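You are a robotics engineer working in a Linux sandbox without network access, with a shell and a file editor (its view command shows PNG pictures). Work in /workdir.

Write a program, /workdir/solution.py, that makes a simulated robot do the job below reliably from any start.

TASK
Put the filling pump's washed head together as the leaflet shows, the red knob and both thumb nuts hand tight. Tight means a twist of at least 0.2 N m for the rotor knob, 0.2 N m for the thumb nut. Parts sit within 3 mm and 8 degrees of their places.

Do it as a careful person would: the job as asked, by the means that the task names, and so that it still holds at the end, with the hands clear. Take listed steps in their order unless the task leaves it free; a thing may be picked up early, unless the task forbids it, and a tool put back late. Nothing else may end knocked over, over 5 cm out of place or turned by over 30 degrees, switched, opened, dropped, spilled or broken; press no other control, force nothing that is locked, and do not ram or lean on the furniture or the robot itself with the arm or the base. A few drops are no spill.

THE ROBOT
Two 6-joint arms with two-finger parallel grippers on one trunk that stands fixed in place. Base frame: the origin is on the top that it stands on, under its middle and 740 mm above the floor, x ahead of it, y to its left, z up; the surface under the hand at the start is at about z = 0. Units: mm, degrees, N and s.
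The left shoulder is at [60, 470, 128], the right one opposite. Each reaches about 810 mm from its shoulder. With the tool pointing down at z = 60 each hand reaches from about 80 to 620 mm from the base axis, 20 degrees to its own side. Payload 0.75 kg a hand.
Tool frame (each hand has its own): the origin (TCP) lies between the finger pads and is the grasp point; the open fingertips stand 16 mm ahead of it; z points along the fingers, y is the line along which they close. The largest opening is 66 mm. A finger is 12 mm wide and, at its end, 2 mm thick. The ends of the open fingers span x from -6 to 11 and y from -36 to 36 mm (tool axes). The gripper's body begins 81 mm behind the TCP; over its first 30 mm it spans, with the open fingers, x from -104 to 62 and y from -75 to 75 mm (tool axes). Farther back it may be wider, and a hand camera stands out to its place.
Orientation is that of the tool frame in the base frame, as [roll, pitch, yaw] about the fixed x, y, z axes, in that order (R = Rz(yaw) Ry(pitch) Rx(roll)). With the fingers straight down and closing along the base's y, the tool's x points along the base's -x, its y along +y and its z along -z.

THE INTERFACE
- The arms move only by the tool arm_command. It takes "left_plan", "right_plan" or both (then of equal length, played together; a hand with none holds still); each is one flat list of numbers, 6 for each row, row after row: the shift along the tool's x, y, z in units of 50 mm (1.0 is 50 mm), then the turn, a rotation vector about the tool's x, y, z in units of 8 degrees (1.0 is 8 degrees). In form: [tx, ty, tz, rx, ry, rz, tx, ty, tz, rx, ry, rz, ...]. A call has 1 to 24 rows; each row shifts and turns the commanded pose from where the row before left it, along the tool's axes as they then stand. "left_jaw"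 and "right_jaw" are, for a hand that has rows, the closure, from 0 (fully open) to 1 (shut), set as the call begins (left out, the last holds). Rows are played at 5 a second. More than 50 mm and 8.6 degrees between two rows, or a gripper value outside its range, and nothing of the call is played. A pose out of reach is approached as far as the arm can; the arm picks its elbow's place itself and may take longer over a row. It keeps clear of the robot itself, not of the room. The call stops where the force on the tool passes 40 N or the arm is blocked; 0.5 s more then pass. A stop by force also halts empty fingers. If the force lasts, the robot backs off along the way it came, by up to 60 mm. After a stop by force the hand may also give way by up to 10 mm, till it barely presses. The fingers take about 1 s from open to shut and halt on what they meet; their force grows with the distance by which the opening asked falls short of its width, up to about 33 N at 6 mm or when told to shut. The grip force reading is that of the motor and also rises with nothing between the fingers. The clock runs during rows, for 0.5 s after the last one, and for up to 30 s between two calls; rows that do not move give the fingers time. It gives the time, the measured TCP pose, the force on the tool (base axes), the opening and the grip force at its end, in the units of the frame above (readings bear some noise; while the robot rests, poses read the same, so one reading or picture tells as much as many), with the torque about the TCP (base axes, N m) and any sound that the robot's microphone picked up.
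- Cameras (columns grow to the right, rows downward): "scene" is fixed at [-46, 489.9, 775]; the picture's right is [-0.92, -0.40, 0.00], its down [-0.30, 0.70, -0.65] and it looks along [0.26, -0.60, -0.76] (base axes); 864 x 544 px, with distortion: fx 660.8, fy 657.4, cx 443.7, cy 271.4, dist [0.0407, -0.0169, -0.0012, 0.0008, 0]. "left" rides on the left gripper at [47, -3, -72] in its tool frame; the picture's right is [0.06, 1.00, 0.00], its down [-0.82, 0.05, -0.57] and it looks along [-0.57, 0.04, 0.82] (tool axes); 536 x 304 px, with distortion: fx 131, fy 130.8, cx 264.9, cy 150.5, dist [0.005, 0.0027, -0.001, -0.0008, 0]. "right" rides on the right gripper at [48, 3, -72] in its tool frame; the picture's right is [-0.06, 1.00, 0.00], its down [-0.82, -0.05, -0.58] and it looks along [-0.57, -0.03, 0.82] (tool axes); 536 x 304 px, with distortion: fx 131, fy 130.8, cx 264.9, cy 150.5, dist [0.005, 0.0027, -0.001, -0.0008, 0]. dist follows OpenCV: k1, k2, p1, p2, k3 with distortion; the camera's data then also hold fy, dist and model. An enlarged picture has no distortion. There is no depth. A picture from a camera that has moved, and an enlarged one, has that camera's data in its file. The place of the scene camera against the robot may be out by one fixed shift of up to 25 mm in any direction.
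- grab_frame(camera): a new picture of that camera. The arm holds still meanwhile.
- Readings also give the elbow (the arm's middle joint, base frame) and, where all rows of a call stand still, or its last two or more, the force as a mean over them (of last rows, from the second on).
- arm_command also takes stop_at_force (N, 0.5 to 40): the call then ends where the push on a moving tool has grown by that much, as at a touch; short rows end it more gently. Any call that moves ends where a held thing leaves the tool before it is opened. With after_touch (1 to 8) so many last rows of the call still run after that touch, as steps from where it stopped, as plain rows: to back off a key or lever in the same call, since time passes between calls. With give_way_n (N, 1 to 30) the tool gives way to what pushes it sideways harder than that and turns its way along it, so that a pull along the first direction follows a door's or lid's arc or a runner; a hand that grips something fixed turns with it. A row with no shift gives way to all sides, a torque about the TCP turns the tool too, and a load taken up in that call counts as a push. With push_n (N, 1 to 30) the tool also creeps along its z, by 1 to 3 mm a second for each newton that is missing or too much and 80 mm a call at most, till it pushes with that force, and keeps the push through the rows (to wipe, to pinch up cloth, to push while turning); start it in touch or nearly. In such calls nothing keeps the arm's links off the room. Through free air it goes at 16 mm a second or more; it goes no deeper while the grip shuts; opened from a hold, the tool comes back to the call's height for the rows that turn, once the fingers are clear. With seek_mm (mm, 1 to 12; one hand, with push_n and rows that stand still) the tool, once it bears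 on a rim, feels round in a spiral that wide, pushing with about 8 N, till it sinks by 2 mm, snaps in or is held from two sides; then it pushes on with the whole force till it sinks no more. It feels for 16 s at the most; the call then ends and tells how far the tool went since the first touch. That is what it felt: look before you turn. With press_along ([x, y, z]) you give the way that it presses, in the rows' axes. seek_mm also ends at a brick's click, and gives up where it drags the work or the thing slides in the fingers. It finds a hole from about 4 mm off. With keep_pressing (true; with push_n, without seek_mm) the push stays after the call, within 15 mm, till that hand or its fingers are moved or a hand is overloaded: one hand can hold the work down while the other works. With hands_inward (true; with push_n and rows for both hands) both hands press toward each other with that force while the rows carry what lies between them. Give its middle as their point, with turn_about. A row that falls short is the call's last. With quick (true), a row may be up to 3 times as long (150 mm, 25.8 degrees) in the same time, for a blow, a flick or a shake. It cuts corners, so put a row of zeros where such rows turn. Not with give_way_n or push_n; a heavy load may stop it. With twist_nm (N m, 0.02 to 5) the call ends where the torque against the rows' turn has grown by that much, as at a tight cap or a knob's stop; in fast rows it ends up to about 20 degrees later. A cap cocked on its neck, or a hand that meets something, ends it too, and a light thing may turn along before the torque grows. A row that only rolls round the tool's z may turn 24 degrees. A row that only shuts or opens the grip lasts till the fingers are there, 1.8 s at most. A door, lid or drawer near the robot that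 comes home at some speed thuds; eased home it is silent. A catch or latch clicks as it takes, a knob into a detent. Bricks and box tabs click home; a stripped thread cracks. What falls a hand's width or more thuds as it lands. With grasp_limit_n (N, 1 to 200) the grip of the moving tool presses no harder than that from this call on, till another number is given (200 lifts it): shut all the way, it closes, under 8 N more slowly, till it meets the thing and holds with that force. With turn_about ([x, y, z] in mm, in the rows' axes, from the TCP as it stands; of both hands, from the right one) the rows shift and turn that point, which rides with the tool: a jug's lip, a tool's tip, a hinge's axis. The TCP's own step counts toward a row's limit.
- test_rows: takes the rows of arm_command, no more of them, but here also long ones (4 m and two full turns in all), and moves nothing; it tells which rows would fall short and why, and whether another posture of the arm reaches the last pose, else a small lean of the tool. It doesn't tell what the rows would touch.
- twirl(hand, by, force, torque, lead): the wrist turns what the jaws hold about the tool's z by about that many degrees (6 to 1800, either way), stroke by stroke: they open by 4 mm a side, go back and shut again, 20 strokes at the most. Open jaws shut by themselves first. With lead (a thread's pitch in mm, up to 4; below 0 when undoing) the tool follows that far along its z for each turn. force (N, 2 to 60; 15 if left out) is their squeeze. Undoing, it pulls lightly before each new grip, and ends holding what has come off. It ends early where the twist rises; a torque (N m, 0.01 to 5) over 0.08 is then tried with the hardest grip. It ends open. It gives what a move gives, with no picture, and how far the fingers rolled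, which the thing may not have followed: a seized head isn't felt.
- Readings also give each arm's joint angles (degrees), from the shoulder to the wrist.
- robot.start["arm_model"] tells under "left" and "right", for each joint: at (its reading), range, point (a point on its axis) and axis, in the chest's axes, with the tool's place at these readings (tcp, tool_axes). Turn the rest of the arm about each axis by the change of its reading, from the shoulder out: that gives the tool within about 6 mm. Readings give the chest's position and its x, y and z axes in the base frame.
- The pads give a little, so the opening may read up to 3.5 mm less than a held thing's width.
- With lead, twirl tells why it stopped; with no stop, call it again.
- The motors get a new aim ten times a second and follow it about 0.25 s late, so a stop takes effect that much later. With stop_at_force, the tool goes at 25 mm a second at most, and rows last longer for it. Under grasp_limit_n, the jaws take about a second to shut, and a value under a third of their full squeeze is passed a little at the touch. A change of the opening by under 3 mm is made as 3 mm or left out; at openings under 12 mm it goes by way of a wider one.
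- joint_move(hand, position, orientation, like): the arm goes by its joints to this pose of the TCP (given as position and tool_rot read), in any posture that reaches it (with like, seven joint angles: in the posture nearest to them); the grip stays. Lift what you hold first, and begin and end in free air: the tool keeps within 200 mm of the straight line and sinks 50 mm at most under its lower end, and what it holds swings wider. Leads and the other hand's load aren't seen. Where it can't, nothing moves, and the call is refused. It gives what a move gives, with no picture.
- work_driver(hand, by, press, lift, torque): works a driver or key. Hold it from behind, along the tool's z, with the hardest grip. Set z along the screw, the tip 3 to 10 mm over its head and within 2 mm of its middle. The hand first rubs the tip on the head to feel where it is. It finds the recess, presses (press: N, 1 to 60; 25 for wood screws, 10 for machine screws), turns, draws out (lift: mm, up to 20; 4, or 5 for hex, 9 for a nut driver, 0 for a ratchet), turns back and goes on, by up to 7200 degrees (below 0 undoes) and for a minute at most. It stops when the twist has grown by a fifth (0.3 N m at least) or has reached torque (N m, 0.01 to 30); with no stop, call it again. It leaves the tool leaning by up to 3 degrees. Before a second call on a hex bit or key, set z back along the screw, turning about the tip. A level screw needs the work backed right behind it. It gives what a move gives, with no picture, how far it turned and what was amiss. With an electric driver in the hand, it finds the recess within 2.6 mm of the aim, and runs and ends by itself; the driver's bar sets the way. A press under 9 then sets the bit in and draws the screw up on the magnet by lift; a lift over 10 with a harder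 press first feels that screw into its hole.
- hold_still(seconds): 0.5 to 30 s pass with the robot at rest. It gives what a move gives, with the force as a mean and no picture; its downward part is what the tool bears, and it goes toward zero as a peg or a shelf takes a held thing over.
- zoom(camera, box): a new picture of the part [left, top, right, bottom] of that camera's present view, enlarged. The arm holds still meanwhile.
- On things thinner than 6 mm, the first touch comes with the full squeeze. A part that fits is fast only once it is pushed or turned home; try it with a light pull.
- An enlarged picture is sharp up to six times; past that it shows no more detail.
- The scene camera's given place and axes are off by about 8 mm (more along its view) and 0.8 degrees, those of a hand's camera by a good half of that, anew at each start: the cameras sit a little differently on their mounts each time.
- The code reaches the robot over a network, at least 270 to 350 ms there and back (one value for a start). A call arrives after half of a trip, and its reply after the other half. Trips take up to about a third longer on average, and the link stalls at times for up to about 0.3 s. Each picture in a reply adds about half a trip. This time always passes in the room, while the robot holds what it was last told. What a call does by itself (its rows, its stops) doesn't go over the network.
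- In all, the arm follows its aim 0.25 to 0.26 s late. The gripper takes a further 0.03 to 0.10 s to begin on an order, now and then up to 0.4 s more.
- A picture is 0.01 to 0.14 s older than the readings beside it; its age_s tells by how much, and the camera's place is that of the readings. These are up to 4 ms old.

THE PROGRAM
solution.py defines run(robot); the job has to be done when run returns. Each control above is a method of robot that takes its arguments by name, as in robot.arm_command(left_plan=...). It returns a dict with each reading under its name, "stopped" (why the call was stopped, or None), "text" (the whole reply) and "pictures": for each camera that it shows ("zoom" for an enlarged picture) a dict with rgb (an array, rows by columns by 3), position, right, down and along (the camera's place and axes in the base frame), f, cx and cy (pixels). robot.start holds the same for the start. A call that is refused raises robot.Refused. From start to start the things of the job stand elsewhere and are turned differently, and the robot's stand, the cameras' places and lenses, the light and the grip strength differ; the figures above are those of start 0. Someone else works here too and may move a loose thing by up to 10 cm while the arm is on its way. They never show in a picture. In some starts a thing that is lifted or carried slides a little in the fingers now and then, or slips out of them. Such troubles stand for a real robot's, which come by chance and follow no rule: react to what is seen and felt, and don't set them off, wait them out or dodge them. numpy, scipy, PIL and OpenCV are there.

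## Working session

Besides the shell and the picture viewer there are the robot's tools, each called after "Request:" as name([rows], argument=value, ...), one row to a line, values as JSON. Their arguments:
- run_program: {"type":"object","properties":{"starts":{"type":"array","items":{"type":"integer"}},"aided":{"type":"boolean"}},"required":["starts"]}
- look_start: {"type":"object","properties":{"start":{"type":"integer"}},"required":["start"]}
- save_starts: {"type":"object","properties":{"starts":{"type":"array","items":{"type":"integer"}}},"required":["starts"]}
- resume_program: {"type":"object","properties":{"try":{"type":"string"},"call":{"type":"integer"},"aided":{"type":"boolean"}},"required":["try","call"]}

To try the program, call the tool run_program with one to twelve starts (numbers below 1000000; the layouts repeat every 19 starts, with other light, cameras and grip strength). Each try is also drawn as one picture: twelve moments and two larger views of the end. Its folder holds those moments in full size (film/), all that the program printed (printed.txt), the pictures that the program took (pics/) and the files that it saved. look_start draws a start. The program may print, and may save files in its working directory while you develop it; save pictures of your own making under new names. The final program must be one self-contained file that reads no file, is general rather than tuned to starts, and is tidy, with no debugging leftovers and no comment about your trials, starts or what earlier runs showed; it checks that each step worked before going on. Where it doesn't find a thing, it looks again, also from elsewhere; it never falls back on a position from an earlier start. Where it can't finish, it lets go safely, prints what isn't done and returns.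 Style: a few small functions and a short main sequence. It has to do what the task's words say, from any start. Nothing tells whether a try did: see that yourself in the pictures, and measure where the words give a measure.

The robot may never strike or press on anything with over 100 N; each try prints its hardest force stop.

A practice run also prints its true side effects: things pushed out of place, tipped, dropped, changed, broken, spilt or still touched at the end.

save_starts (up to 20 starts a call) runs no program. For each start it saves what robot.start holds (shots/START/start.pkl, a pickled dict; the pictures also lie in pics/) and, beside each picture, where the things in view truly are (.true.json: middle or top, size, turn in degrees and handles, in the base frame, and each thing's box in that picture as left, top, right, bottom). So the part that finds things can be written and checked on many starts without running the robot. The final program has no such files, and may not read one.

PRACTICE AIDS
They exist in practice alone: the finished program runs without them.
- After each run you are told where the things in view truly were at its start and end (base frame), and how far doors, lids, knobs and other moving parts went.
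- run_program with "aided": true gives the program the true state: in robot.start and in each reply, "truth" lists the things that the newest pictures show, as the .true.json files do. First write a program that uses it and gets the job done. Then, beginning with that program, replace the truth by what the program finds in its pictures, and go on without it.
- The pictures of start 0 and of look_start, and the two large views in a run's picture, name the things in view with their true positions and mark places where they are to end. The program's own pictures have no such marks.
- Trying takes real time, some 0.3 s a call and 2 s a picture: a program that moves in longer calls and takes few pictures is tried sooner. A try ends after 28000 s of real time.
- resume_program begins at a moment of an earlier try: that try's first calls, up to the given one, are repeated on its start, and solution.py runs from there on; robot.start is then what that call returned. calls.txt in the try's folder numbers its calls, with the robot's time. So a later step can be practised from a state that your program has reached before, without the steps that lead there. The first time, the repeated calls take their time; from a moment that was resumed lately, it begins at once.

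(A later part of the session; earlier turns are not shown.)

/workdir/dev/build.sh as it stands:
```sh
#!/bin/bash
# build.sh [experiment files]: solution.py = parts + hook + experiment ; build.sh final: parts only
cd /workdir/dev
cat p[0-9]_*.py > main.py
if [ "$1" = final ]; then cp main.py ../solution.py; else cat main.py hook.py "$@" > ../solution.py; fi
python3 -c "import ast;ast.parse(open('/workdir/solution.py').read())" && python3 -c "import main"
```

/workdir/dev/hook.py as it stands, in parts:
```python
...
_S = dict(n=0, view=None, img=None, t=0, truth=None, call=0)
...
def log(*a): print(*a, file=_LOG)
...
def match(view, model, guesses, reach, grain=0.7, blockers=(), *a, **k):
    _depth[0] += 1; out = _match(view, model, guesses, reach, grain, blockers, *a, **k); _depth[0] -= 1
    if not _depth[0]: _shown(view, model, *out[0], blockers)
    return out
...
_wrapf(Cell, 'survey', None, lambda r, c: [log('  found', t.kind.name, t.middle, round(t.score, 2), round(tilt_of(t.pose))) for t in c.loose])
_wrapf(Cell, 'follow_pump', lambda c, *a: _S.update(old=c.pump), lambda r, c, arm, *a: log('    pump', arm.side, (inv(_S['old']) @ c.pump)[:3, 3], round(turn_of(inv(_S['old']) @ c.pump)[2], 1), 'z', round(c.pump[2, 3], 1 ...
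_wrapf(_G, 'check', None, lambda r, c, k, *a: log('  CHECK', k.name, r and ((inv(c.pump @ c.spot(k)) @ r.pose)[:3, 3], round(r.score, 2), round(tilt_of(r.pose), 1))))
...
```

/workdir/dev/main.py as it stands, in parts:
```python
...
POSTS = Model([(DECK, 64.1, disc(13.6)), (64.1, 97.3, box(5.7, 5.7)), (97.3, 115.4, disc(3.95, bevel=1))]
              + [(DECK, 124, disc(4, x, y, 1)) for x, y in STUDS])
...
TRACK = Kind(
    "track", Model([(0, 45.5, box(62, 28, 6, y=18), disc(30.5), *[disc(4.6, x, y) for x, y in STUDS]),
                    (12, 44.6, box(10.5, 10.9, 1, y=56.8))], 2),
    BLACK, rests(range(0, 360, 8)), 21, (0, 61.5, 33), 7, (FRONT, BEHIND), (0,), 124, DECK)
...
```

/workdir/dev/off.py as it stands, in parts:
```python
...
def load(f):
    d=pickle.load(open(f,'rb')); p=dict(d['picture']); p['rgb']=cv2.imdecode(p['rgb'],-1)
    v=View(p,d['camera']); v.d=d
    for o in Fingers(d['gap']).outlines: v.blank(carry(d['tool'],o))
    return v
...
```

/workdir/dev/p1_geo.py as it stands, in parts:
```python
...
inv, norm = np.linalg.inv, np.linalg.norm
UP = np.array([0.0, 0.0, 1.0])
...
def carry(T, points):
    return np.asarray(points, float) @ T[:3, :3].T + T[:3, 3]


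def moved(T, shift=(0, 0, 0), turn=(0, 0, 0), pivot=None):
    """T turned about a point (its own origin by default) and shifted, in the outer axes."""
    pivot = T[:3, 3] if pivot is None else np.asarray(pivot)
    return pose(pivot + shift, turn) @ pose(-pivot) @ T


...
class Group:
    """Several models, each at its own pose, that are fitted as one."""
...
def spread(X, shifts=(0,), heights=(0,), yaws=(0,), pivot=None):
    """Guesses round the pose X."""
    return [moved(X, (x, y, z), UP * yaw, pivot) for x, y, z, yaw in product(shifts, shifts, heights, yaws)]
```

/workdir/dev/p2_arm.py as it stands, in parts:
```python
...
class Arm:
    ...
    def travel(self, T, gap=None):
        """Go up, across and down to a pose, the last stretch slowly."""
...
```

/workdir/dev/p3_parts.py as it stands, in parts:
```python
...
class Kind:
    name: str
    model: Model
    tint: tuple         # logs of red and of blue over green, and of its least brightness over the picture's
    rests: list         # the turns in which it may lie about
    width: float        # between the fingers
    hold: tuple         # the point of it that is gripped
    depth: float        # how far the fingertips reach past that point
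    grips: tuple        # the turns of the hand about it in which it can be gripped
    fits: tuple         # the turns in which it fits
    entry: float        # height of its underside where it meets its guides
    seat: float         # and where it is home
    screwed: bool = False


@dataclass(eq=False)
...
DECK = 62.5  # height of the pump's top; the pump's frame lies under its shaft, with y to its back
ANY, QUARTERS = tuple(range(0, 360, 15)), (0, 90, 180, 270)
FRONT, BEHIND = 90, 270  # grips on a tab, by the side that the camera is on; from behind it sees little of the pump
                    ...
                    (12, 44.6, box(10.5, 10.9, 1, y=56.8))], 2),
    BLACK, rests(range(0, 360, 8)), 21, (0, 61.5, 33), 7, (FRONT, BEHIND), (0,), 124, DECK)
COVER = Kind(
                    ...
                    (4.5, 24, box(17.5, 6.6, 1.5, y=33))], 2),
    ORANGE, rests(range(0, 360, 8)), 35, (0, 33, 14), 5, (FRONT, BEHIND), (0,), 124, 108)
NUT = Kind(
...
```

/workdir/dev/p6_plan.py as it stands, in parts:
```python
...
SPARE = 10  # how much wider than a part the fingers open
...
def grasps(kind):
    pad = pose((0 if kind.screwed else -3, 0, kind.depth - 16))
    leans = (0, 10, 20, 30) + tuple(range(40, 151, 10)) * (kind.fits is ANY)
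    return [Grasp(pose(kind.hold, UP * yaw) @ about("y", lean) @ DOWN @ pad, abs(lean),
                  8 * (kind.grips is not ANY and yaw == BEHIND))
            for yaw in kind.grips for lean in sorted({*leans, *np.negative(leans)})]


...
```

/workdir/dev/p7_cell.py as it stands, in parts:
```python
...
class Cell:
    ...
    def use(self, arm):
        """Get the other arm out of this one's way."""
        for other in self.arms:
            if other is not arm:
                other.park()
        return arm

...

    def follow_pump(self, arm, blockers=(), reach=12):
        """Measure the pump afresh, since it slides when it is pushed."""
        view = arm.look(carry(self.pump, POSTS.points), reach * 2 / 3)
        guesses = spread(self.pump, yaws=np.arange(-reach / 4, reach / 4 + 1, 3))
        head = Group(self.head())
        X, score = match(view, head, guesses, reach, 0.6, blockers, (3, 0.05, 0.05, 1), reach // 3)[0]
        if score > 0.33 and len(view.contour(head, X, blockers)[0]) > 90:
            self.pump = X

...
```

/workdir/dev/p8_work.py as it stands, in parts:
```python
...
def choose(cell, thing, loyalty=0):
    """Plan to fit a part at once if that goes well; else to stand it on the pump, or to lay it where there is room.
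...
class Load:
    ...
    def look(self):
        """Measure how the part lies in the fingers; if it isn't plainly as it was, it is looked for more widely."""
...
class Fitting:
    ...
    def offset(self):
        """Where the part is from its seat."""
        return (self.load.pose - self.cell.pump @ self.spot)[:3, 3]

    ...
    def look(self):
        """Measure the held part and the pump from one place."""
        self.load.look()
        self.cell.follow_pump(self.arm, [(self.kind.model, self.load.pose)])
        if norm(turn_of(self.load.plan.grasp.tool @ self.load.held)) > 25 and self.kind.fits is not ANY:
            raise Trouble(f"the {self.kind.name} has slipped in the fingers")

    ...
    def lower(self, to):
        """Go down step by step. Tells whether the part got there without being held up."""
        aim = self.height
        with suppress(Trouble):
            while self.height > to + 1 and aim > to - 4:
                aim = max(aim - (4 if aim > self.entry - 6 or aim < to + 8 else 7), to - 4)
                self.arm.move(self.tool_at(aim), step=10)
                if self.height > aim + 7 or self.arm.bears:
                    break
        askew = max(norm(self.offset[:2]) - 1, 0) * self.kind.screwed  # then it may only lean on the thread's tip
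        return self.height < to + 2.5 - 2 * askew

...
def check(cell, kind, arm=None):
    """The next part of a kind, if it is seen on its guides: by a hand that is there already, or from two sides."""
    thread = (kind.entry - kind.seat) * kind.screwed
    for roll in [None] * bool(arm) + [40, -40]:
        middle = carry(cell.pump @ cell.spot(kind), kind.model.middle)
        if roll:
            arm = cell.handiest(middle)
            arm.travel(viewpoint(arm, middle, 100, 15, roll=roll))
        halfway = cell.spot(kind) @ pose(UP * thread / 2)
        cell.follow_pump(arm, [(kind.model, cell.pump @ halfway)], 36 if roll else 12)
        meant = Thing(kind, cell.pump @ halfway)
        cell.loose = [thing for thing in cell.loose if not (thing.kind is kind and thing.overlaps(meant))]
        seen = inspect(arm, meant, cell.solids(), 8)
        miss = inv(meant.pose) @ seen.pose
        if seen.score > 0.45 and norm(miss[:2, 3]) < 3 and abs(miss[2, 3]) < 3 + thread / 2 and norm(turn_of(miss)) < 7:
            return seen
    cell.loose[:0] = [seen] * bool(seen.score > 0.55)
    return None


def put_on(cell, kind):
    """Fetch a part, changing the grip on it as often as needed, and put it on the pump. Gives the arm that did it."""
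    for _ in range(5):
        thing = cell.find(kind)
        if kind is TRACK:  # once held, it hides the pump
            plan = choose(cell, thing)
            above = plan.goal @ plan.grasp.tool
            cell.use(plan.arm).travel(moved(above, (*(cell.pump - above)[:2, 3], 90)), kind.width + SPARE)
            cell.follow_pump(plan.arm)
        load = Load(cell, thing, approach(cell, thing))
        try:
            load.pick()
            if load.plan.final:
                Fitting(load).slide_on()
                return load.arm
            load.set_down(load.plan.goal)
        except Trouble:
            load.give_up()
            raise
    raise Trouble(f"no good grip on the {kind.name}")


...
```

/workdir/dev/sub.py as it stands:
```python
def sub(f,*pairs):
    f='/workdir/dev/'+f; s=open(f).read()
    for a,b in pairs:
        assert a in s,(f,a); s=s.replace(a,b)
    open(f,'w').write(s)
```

```bash
cd /workdir; for s in 38 42 41 46; do echo "== $s"; sed -n '/===== track/,/FITTED track/p' runs/026_start$s/log.txt | awk '/lined/{n++} n==1' | grep -v -E 'joint|Group|TRACK|pump ' | cut -c1-125 | head -14; done; echo; sed -n '/===== track/,/FITTED track/p' runs/026_start44/log.txt | awk '/lined/{n++} n==1' | cut -c1-125 | head -16
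```

```text
== 38
    lined [-0.1 -0.6 64. ] turn [-0.1  0.  -0.2]
  #538 743.5  R=1 | [291.4, -62.2, 164.7] F [1.9, 4.0, 6.4] M [-0.02, 0.35, 0.06] g 21.6 33.0  
  #539 744.5  R=1 | [291.8, -62.2, 162.9] F [2.1, 2.6, 7.3] M [0.01, 0.47, 0.12] g 21.6 33.5  
  #540 745.5  R=1 | [292.7, -63.1, 159.3] F [2.6, 1.7, 6.9] M [0.05, 0.46, 0.08] g 22.0 33.1  
  #541 746.5  R=1 | [294.4, -63.4, 153.4] F [2.3, 0.4, 7.8] M [-0.03, 0.29, 0.1] g 21.6 32.9  
  #542 747.5  R=1 | [296.1, -63.3, 146.9] F [2.9, 1.8, 7.0] M [0.05, 0.47, 0.1] g 21.6 32.7  
  #543 748.5  R=1 | [296.9, -63.0, 142.7] F [5.6, 4.4, 15.3] M [0.35, 0.85, 0.18] g 21.6 32.5  
    lowered False [-1.5  6.4 39.7] turn [ 0.3  1.  -0. ]
  #544 765.5  R=2 push_n=6 seek_mm=3 | [296.2, -61.8, 138.0] F [-10.0, -19.7, 9.1] M [0.31, 0.47, 0.17] g 22.0 33.0  the righ
    SOUGHT [ 1.5  5.7 35. ] turn [ 0.4 -3.9  0.6]
  #546 767.6  R=1 | [296.3, -62.6, 138.5] F [9.1, 14.2, 5.0] M [-0.74, 0.15, 0.18] g 21.6 32.5  
    lowered False [-0.6  5.9 35.2] turn [0.6 0.5 0.7]
  #547 769.0  R=3 | [296.9, -63.6, 172.9] F [0.4, 1.4, -9.2] M [0.2, -0.32, 0.01] g 21.6 32.7  
  #548 770.0  R=1 | [291.5, -61.9, 176.1] F [7.0, 12.0, -2.8] M [0.17, -0.32, 0.02] g 21.6 33.2  
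== 42
    lined [ 0.6  0.8 67.6] turn [-0.1 -0.3  0.4]
  #548 791.5  R=1 | [289.7, -54.4, 167.8] F [10.2, 17.1, 0.8] M [-0.31, -0.02, 0.01] g 21.6 33.0  
  #549 792.6  R=1 | [289.9, -54.4, 167.3] F [2.8, 4.2, 1.1] M [0.17, 0.08, 0.04] g 21.6 32.5  
  #550 793.7  R=1 | [291.1, -55.0, 163.9] F [0.8, -0.4, 6.7] M [-0.01, 0.44, 0.14] g 21.6 33.3  
  #551 794.8  R=1 | [292.2, -55.1, 160.6] F [2.5, 0.3, 7.6] M [0.02, 0.44, 0.11] g 21.6 32.9  
  #552 796.1  R=1 | [294.1, -55.0, 154.9] F [2.5, -0.6, 7.5] M [-0.07, 0.37, 0.04] g 21.6 32.4  
  #553 797.4  R=1 | [295.5, -54.6, 149.2] F [3.4, 1.7, 9.4] M [0.05, 0.44, 0.04] g 21.6 32.6  
  #554 798.6  R=1 | [295.5, -54.0, 143.8] F [7.7, 8.0, 16.4] M [-0.91, 0.93, 0.32] g 21.6 33.2  
    lowered False [-0.8  6.2 38.1] turn [0.5 1.1 0.4]
  #555 815.7  R=2 push_n=6 seek_mm=3 | [296.3, -52.7, 141.1] F [-1.1, -2.0, 4.1] M [0.0, 0.09, 0.3] g 21.6 32.9  the right to
    SOUGHT [-1.2  6.7 35.9] turn [0.2 0.2 0.7]
  #557 817.8  R=1 | [296.3, -53.7, 143.0] F [12.2, 16.5, 5.6] M [-0.47, 0.2, 0.22] g 21.6 32.3  
    lowered False [-1.6  7.3 36.8] turn [1.  1.7 0.5]
  #558 819.3  R=3 | [296.9, -53.3, 177.5] F [1.9, 2.4, -8.8] M [0.22, -0.28, 0.01] g 21.6 32.9  
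== 41
    lined [ 0.4  0.1 65.1] turn [-0.  -0.1 -0. ]
  #579 842.5  R=1 | [293.0, -50.1, 162.8] F [5.5, 9.3, 5.6] M [-0.51, 0.5, -0.05] g 21.8 29.9  
  #580 843.5  R=1 | [293.9, -49.8, 160.3] F [0.8, 1.4, 5.4] M [-0.36, 0.23, 0.01] g 21.8 29.9  
  #581 844.6  R=1 | [294.5, -49.9, 158.7] F [3.7, 6.3, 10.6] M [-0.71, 0.5, 0.0] g 21.8 30.2  
  #582 845.7  R=1 | [294.9, -49.8, 157.5] F [3.9, 6.9, 19.6] M [-1.25, 1.24, 0.07] g 21.8 29.8  
    lowered False [ 0.2  3.3 55.8] turn [0.4 0.8 1. ]
  #583 852.1  R=2 push_n=6 seek_mm=3 | [289.5, -50.3, 110.5] F [-1.6, -4.6, -3.9] M [0.24, -0.2, 0.04] g 21.4 30.0 STOP the r
    SOUGHT [0.4 3.4 2.3] turn [6.7 1.9 0.4]
  #586 855.3  R=1 | [291.6, -50.4, 106.1] F [-6.4, -13.8, 4.7] M [0.0, -0.44, -0.04] g 21.8 30.1  
  #587 856.4  R=1 | [291.7, -50.3, 105.8] F [-2.3, -3.8, 12.2] M [-0.4, 0.04, -0.04] g 21.4 29.6  
    lowered False [0.1 0.2 4.4] turn [0.3 0.4 0. ]
  #588 858.2  R=5 | [292.0, -49.6, 170.1] F [1.0, 3.2, -8.2] M [0.19, -0.29, 0.02] g 21.4 29.7  
  #589 859.3  R=1 | [291.9, -50.0, 175.0] F [-1.1, -1.2, -8.2] M [0.23, -0.29, 0.03] g 21.4 30.4  
    held [-0.1 -0.2  2.5] [-1.9 -0.6 -1. ] 21.4
== 46
    lined [ 0.2 -0.5 65.9] turn [-0.2  0.2  0.2]
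  #523 782.0  R=1 | [351.3, 58.8, 172.8] F [14.1, 23.6, 5.1] M [-0.23, 0.36, 0.09] g 21.7 21.9  
  #524 783.1  R=1 | [351.4, 58.4, 173.0] F [13.9, 21.0, 6.0] M [-0.4, 0.14, -0.01] g 21.7 22.2  
  #525 784.2  R=1 | [349.7, 60.1, 169.0] F [-7.7, -10.7, 0.5] M [-0.27, -0.07, -0.03] g 21.8 21.9  
  #526 785.3  R=1 | [349.5, 60.6, 168.3] F [5.1, 9.7, 15.0] M [-1.13, -0.61, -0.19] g 21.8 21.4  
    lowered False [ 0.7  1.5 56.7] turn [ 1.1 -1.1  0.4]
  #527 801.4  R=2 push_n=6 seek_mm=3 | [349.9, 68.0, 162.1] F [1.4, 3.7, 1.9] M [-0.21, -0.24, -0.09] g 22.3 22.2 STOP the ri
    SOUGHT [ 0.7 14.3 40.5] turn [ 7.8 -0.7  3. ]
  #530 805.0  R=2 | [348.9, 68.5, 156.8] F [-2.1, -0.6, 0.0] M [0.41, 0.12, 0.17] g 21.7 21.7  
    lowered False [-0.7 10.6 43.4] turn [ 2.7 -1.2  0.7]
  #531 806.6  R=3 | [348.1, 65.0, 182.0] F [-11.2, -19.0, -9.7] M [0.42, -0.04, -0.04] g 21.7 22.0  
  #532 808.0  R=1 | [349.8, 57.0, 181.2] F [-12.7, -18.5, -9.3] M [0.43, -0.09, -0.02] g 21.7 21.6  
    held [-2.6 -3.  -6.4] [-3.6  1.1  1.3] 21.7
  #535 810.7  R=1 | [352.1, 59.0, 178.7] F [14.8, 22.9, 1.9] M [-0.13, 0.07, 0.02] g 21.7 21.5  

    lined [-0.6 -0.3 66.9] turn [-0.2 -0.2 -0.2]
  #495 687.4  R=1 | [290.4, -8.0, 169.1] F [10.6, 19.6, 1.7] M [-0.24, 0.13, 0.02] g 21.6 28.3  
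  #496 688.4  R=1 | [290.6, -8.3, 164.4] F [11.2, 21.3, 2.2] M [-0.23, 0.15, -0.02] g 21.6 28.7  
  #497 689.4  R=1 | [290.1, -9.0, 160.7] F [10.9, 21.6, 1.7] M [-0.24, 0.19, 0.02] g 21.6 28.7  
  #498 690.4  R=1 | [290.4, -8.8, 154.3] F [12.1, 20.3, 0.8] M [-0.25, 0.19, 0.06] g 21.6 29.2  
  #499 691.5  R=1 | [290.3, -9.0, 147.2] F [11.4, 20.7, 0.0] M [-0.18, 0.14, 0.02] g 21.6 28.7  
  #500 692.5  R=1 | [290.5, -8.4, 141.4] F [9.9, 19.5, -0.2] M [-0.28, 0.13, 0.04] g 21.6 28.5  
  #501 693.5  R=1 | [290.6, -8.4, 134.0] F [10.1, 18.4, 0.2] M [-0.21, 0.16, -0.01] g 21.6 29.1  
  #502 694.5  R=1 | [290.4, -8.8, 127.5] F [9.1, 17.6, 0.0] M [-0.21, 0.12, 0.02] g 21.6 29.1  
  #503 695.5  R=1 | [290.8, -7.7, 121.2] F [0.9, 1.7, 1.0] M [-0.3, 0.03, 0.06] g 21.6 29.1  
  #504 696.5  R=1 | [291.0, -7.7, 113.3] F [-0.2, -0.3, 1.2] M [-0.32, 0.0, 0.06] g 21.6 28.6  
  #505 697.5  R=1 | [291.0, -7.8, 112.9] F [0.6, 0.7, 1.5] M [-0.09, 0.16, 0.07] g 21.6 29.3  
  #506 698.6  R=1 | [291.0, -8.3, 108.1] F [1.2, 2.9, 7.7] M [-0.64, 0.3, 0.07] g 21.6 28.9  
    lowered True [-0.1  0.1 -0.9] turn [0.1 0.2 0. ]
  #507 700.0  R=2 grasp_limit_n=200 R_jaw=0.57 | [291.5, -8.0, 106.1] F [1.4, 3.4, 3.0] M [-0.23, 0.27, 0.01] g 28.6 0.1  
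  #508 701.8  R=5 | [291.7, -9.0, 189.7] F [-8.4, -14.7, -5.4] M [0.33, -0.07, -0.01] g 28.6 0.0  
```

```bash
cd /workdir/dev && python3 - <<'EOF'
from sub import sub
sub('p7_cell.py',
 ("""    def follow_pump(self, arm, blockers=(), reach=12):
        \"\"\"Measure the pump afresh, since it slides when it is pushed.\"\"\"
        view = arm.look(carry(self.pump, POSTS.points), reach * 2 / 3)
        guesses = spread(self.pump, yaws=np.arange(-reach / 4, reach / 4 + 1, 3))
        head = Group(self.head())
        X, score = match(view, head, guesses, reach, 0.6, blockers, (3, 0.05, 0.05, 1), reach // 3)[0]
""", """    def follow_pump(self, arm, blockers=(), reach=12, turn=3):
        \"\"\"Measure the pump afresh, since it slides when it is pushed: by up to reach mm and so many degrees.\"\"\"
        view, head = arm.look(carry(self.pump, POSTS.points), reach * 2 / 3), Group(self.head())
        guesses = spread(self.pump, yaws=range(-turn, turn + 1, 3))
        X, score = match(view, head, guesses, reach, 0.6, blockers, (3, 0.05, 0.05, 1 if turn else 0.02), reach // 3)[0]
"""))
sub('p8_work.py',
 ("""        self.cell.follow_pump(self.arm, [(self.kind.model, self.load.pose)])
""", """        turn = 0 if self.kind is TRACK else 3  # the track hides the studs, and the rotor may stand turned against them
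        self.cell.follow_pump(self.arm, [(self.kind.model, self.load.pose)], turn=turn)
"""),
 ("cell.pump @ halfway)], 36 if roll else 12)", "cell.pump @ halfway)], *((36, 9) if roll else (12, 3)))"),
 ("if self.height > aim + 7 or self.arm.bears:", "if self.height > aim + 7 or norm(self.offset[:2]) > 3 or self.arm.bears:"))
sub('hook.py', ("lambda c, *a: _S.update(old=c.pump), lambda r, c, arm, *a:", "lambda c, *a, **k: _S.update(old=c.pump), lambda r, c, arm, *a, **k:"))
EOF
./build.sh; awk 'length > 120 {print FILENAME": "FNR": "length}' p[0-9]_*.py; cd ..; python3 - <<'EOF'
import re,glob,collections,numpy as np
# lateral offsets at the end of successful descents, by kind
d=collections.defaultdict(list)
for f in sorted(glob.glob('/workdir/runs/02[56]_start*/log.txt')):
    for l in open(f):
        if l.startswith('====='): kind=l.split()[1]
        if 'lowered' in l:
            v=[float(x) for x in l.split('[')[1].split(']')[0].split()]
            d[kind,'True' in l].append((round(np.hypot(*v[:2]),1),v[2]))
for k,v in sorted(d.items()): print(k,len(v),sorted(v)[-6:])
EOF
for s in 40 45; do echo "== $s"; sed -n '/===== cover/,/FITTED cover/p' runs/026_start$s/log.txt | grep -E 'plan .*final|lined|lowered|SOUGHT|pump |Group|held|CHECK' | sed -E 's/ +/ /g; s/ at \[.*//; s/z -?[0-9.]+$//' | tr '\n' ';' | cut -c1-1200; echo; done
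```

```text
('cover', False) 8 [(np.float64(1.3), 15.8), (np.float64(1.9), 12.7), (np.float64(2.0), 3.2), (np.float64(2.3), 5.1), (np.float64(2.8), 6.5), (np.float64(3.5), 5.3)]
('cover', True) 21 [(np.float64(0.9), 0.6), (np.float64(1.0), 1.4), (np.float64(1.1), 0.7), (np.float64(1.3), 0.1), (np.float64(1.3), 1.7), (np.float64(3.0), 0.4)]
('disc', False) 6 [(np.float64(0.4), 6.1), (np.float64(0.7), 6.0), (np.float64(0.7), 6.4), (np.float64(0.9), 6.1), (np.float64(0.9), 6.5), (np.float64(1.3), 6.0)]
('disc', True) 21 [(np.float64(0.7), -0.7), (np.float64(0.7), -0.2), (np.float64(0.8), -0.6), (np.float64(0.8), -0.5), (np.float64(0.9), 0.1), (np.float64(0.9), 0.2)]
('knob', False) 2 [(np.float64(0.7), 7.9), (np.float64(1.6), 8.0)]
('knob', True) 21 [(np.float64(0.8), 7.9), (np.float64(0.9), 7.5), (np.float64(1.0), 7.8), (np.float64(1.2), 7.2), (np.float64(1.3), 7.0), (np.float64(1.4), 7.4)]
('roller', False) 2 [(np.float64(0.7), 25.0), (np.float64(1.6), 26.2)]
('roller', True) 84 [(np.float64(1.8), 1.2), (np.float64(1.9), 0.7), (np.float64(1.9), 0.9), (np.float64(1.9), 1.1), (np.float64(2.1), 0.5), (np.float64(2.3), 1.1)]
('rotor', False) 2 [(np.float64(0.9), 6.5), (np.float64(1.6), 5.4)]
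('rotor', True) 22 [(np.float64(0.7), 1.0), (np.float64(0.8), 0.2), (np.float64(0.8), 1.4), (np.float64(0.9), 1.0), (np.float64(1.0), 0.3), (np.float64(1.1), 0.7)]
('thumb', False) 2 [(np.float64(0.6), 11.0), (np.float64(4.4), 10.2)]
('thumb', True) 42 [(np.float64(1.0), 8.1), (np.float64(1.1), 9.0), (np.float64(1.4), 7.1), (np.float64(1.4), 8.3), (np.float64(1.7), 7.1), (np.float64(2.0), 9.3)]
('track', False) 39 [(np.float64(7.5), 52.1), (np.float64(7.7), 38.3), (np.float64(7.8), 41.7), (np.float64(8.7), 44.3), (np.float64(9.0), 44.9), (np.float64(10.6), 43.4)]
('track', True) 21 [(np.float64(1.1), 0.8), (np.float64(1.2), 0.3), (np.float64(1.2), 0.4), (np.float64(1.3), 1.0), (np.float64(1.7), 2.3), (np.float64(2.2), 0.8)]
== 40
 plan right BEHIND 20 10.8 final; plan right BEHIND 20 9.7 final; held [-0.2 -0.3 2. ] [ 0.8 0.3 -0.1] 35.1; held [ 0. -0.5 1.9] [ 0.8 0.4 -0.4] 35.1; v146 Group 0.59 n157; pump right [ 0.1 -0.4 0. ] 4.1 ; held [-0.1 -0.4 1.9] [ 0.8 0.3 -0.3] 35.1; v148 Group 0.51 n171; pump right [ 0. -0.3 0. ] -3.0 ; lined [ 0.1 0.6 20.2] turn [-0.1 0.2 -0.2]; lowered False [-0.9 0.7 13. ] turn [0.4 0.6 0.2]; SOUGHT [-1. 2.4 9.5] turn [ 1.4 0.9 -0.3]; lowered False [-0.5 2.8 6.5] turn [ 0.7 1. -0.2]; held [-0. -0.3 1.3] [-13.3 -0.4 -1.1] 35.1; v150 Group 0.53 n141; pump right [-0.2 0. 0. ] -0.9 ; held [-0.3 -0.3 1.5] [-13.4 -0.6 -1.1] 35.1; v152 Group 0.53 n215; pump right [ 0.1 -0.3 -0. ] -2.2 ; lined [-0.7 0.1 20.1] turn [-0. 0.2 0. ]; lowered True [ 0.3 -0.5 0.5] turn [-0.2 -0. 0.1]; v153 Group 0.58 n180; pump right [-0.1 0.2 -0. ] -0.2 ; CHECK cover (array([-0.3, -0.4, -0.2]), np.float64(0.75), np.float64(0.6));

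== 45
 plan right 0 0.0 final; plan right 0 -1.0 final; held [ 0.1 -0.4 1. ] [-0.3 0.1 -0.3] 35.0; held [ 0.2 -0.4 0.9] [-0.4 0.1 -0.3] 35.0; v144 Group 0.54 n265; pump right [-0.6 -0.8 0. ] 3.0 ; held [ 0.1 -0.4 1. ] [-0.4 0.1 -0.3] 35.0; v146 Group 0.55 n249; pump right [0.3 0.1 0. ] -3.3 ; lined [ 0. -0.6 18.1] turn [-0.2 -0.3 0.1]; lowered False [-1.1 1.6 12.7] turn [0.3 0.9 0.2]; #574 793.5 R=2 push_n=6 seek_mm=3 | [264.2, -53.2, 136.1] F [-2.1, -6.5, -2.1] M [0.32, -0.1, -0.01] g 35.2 33.0 STOP the right tool went since the first touch: [1.7, -0.4, -7.5] / stopped in row 2 (right hand): it sank and bears again, or is held from two sides; the commanded pose is now the measured one; SOUGHT [0.1 3.4 5.6] turn [0.4 0.9 0.4]; lowered False [-0.9 3.4 5.3] turn [0.3 0.8 0.2]; held [ 0.1 -0.1 1.8] [-14.8 2.1 0.1] 35.2; v148 Group 0.55 n280; pump right [-0. 0. -0.] -0.0 ; held [ 0.2 -0.1 1.7] [-14.9 2.1 0.1] 35.2; v150 Group 0.55 n232; pump right [-0. -0.3 -0. ] 2.6 ; lined [ 0.3 0.5 20.9] turn [ 0.1 -0.1 -0.3]; lowered True [-0.1 0.1 0.2] turn [0. 0. 0.1]; v151 Group 0.58 n296; pump right [ 0. 0.1 -0. ] -0.5 ; CHECK cover (array([-0.4, -0.2, 0.4]), np.float64(0.78), np.float64(0.2));
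```

```bash
cd /workdir/dev && python3 - <<'EOF'
from sub import sub
sub('p7_cell.py',
 ("""    def follow_pump(self, arm, blockers=(), reach=12, turn=3):
        \"\"\"Measure the pump afresh, since it slides when it is pushed: by up to reach mm and so many degrees.\"\"\"
        view, head = arm.look(carry(self.pump, POSTS.points), reach * 2 / 3), Group(self.head())
        guesses = spread(self.pump, yaws=range(-turn, turn + 1, 3))
        X, score = match(view, head, guesses, reach, 0.6, blockers, (3, 0.05, 0.05, 1 if turn else 0.02), reach // 3)[0]
""", """    def follow_pump(self, arm, blockers=(), wide=False, turn=1.0):
        \"\"\"Measure the pump afresh, since it slides when it is pushed; its yaw may change by about that turn.\"\"\"
        reach, guesses = (36, spread(self.pump, yaws=range(-9, 10, 3))) if wide else (12, [self.pump])
        view, head = arm.look(carry(self.pump, POSTS.points), reach * 2 / 3), Group(self.head())
        X, score = match(view, head, guesses, reach, 0.6, blockers, (3, 0.05, 0.05, turn), keep=12)[0]
"""))
sub('p3_parts.py',
 ("""    screwed: bool = False
""", """    screwed: bool = False
    broad: bool = False  # in the hand, it hides the studs
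"""),
 ("(0,), 124, DECK)", "(0,), 124, DECK, broad=True)"),
 ("(0,), 124, 108)", "(0,), 124, 108, broad=True)"))
sub('p8_work.py',
 ("""        turn = 0 if self.kind is TRACK else 3  # the track hides the studs, and the rotor may stand turned against them
        self.cell.follow_pump(self.arm, [(self.kind.model, self.load.pose)], turn=turn)
""", """        self.cell.follow_pump(self.arm, [(self.kind.model, self.load.pose)], turn=0.02 if self.kind.broad else 1)
"""),
 ("cell.pump @ halfway)], *((36, 9) if roll else (12, 3)))", "cell.pump @ halfway)], wide=bool(roll))"),
 ("""        if kind is TRACK:  # once held, it hides the pump
            plan = choose(cell, thing)
            above = plan.goal @ plan.grasp.tool
            cell.use(plan.arm).travel(moved(above, (*(cell.pump - above)[:2, 3], 90)), kind.width + SPARE)
            cell.follow_pump(plan.arm)
""", """        if kind.broad:
            preview(cell, choose(cell, thing))
"""),
 ("""def put_on(cell, kind):""", """def preview(cell, plan):
    \"\"\"Measure the pump from straight above, with the empty hand turned as it will be when it brings the part.\"\"\"
    T = plan.goal @ plan.grasp.tool
    cell.use(plan.arm).travel(moved(T, carry(cell.pump, UP * 190) - T[:3, 3]), 30)
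    for wide in (True, False):
        cell.follow_pump(plan.arm, wide=wide)


def put_on(cell, kind):"""))
sub('p6_plan.py', ("8 * (kind.grips is not ANY and yaw == BEHIND)", "8 * (kind.broad and yaw == BEHIND)"))
EOF
./build.sh; awk 'length > 120 {print FILENAME": "FNR": "length}' p[0-9]_*.py; cd ..; grep -A4 '===== track' runs/026_start4[0345]/log.txt | grep -E ' R=' | cut -c1-120 | tail -6
```

```text
runs/026_start43/log.txt-  #533 795.0  R=1 R_jaw=0.53 | [223.2, -52.0, 197.0] F [3.9, 7.4, 3.9] M [-0.2, 0.17, 0.04] g 3
runs/026_start44/log.txt-  #471 655.6  R=24 R_jaw=0.53 | [223.5, -10.3, 208.4] F [4.7, 10.9, 3.8] M [-0.25, 0.03, 0.04] 
runs/026_start44/log.txt-  #472 657.0  R=3 R_jaw=0.53 | [223.9, -9.5, 207.3] F [-0.2, -3.3, -0.6] M [-0.29, 0.08, 0.06] 
runs/026_start44/log.txt-  #473 658.1  R=1 R_jaw=0.53 | [224.5, -7.9, 198.5] F [-1.2, -1.2, 2.2] M [0.01, 0.02, 0.02] g 
runs/026_start45/log.txt-  #510 713.1  R=8 R_jaw=0.53 | [225.3, -52.4, 197.1] F [-0.1, -1.4, -2.3] M [0.14, -0.03, 0.01]
runs/026_start45/log.txt-  #511 714.2  R=1 R_jaw=0.53 | [225.3, -52.3, 192.8] F [6.6, 15.2, 2.7] M [-0.14, 0.19, 0.03] g
```

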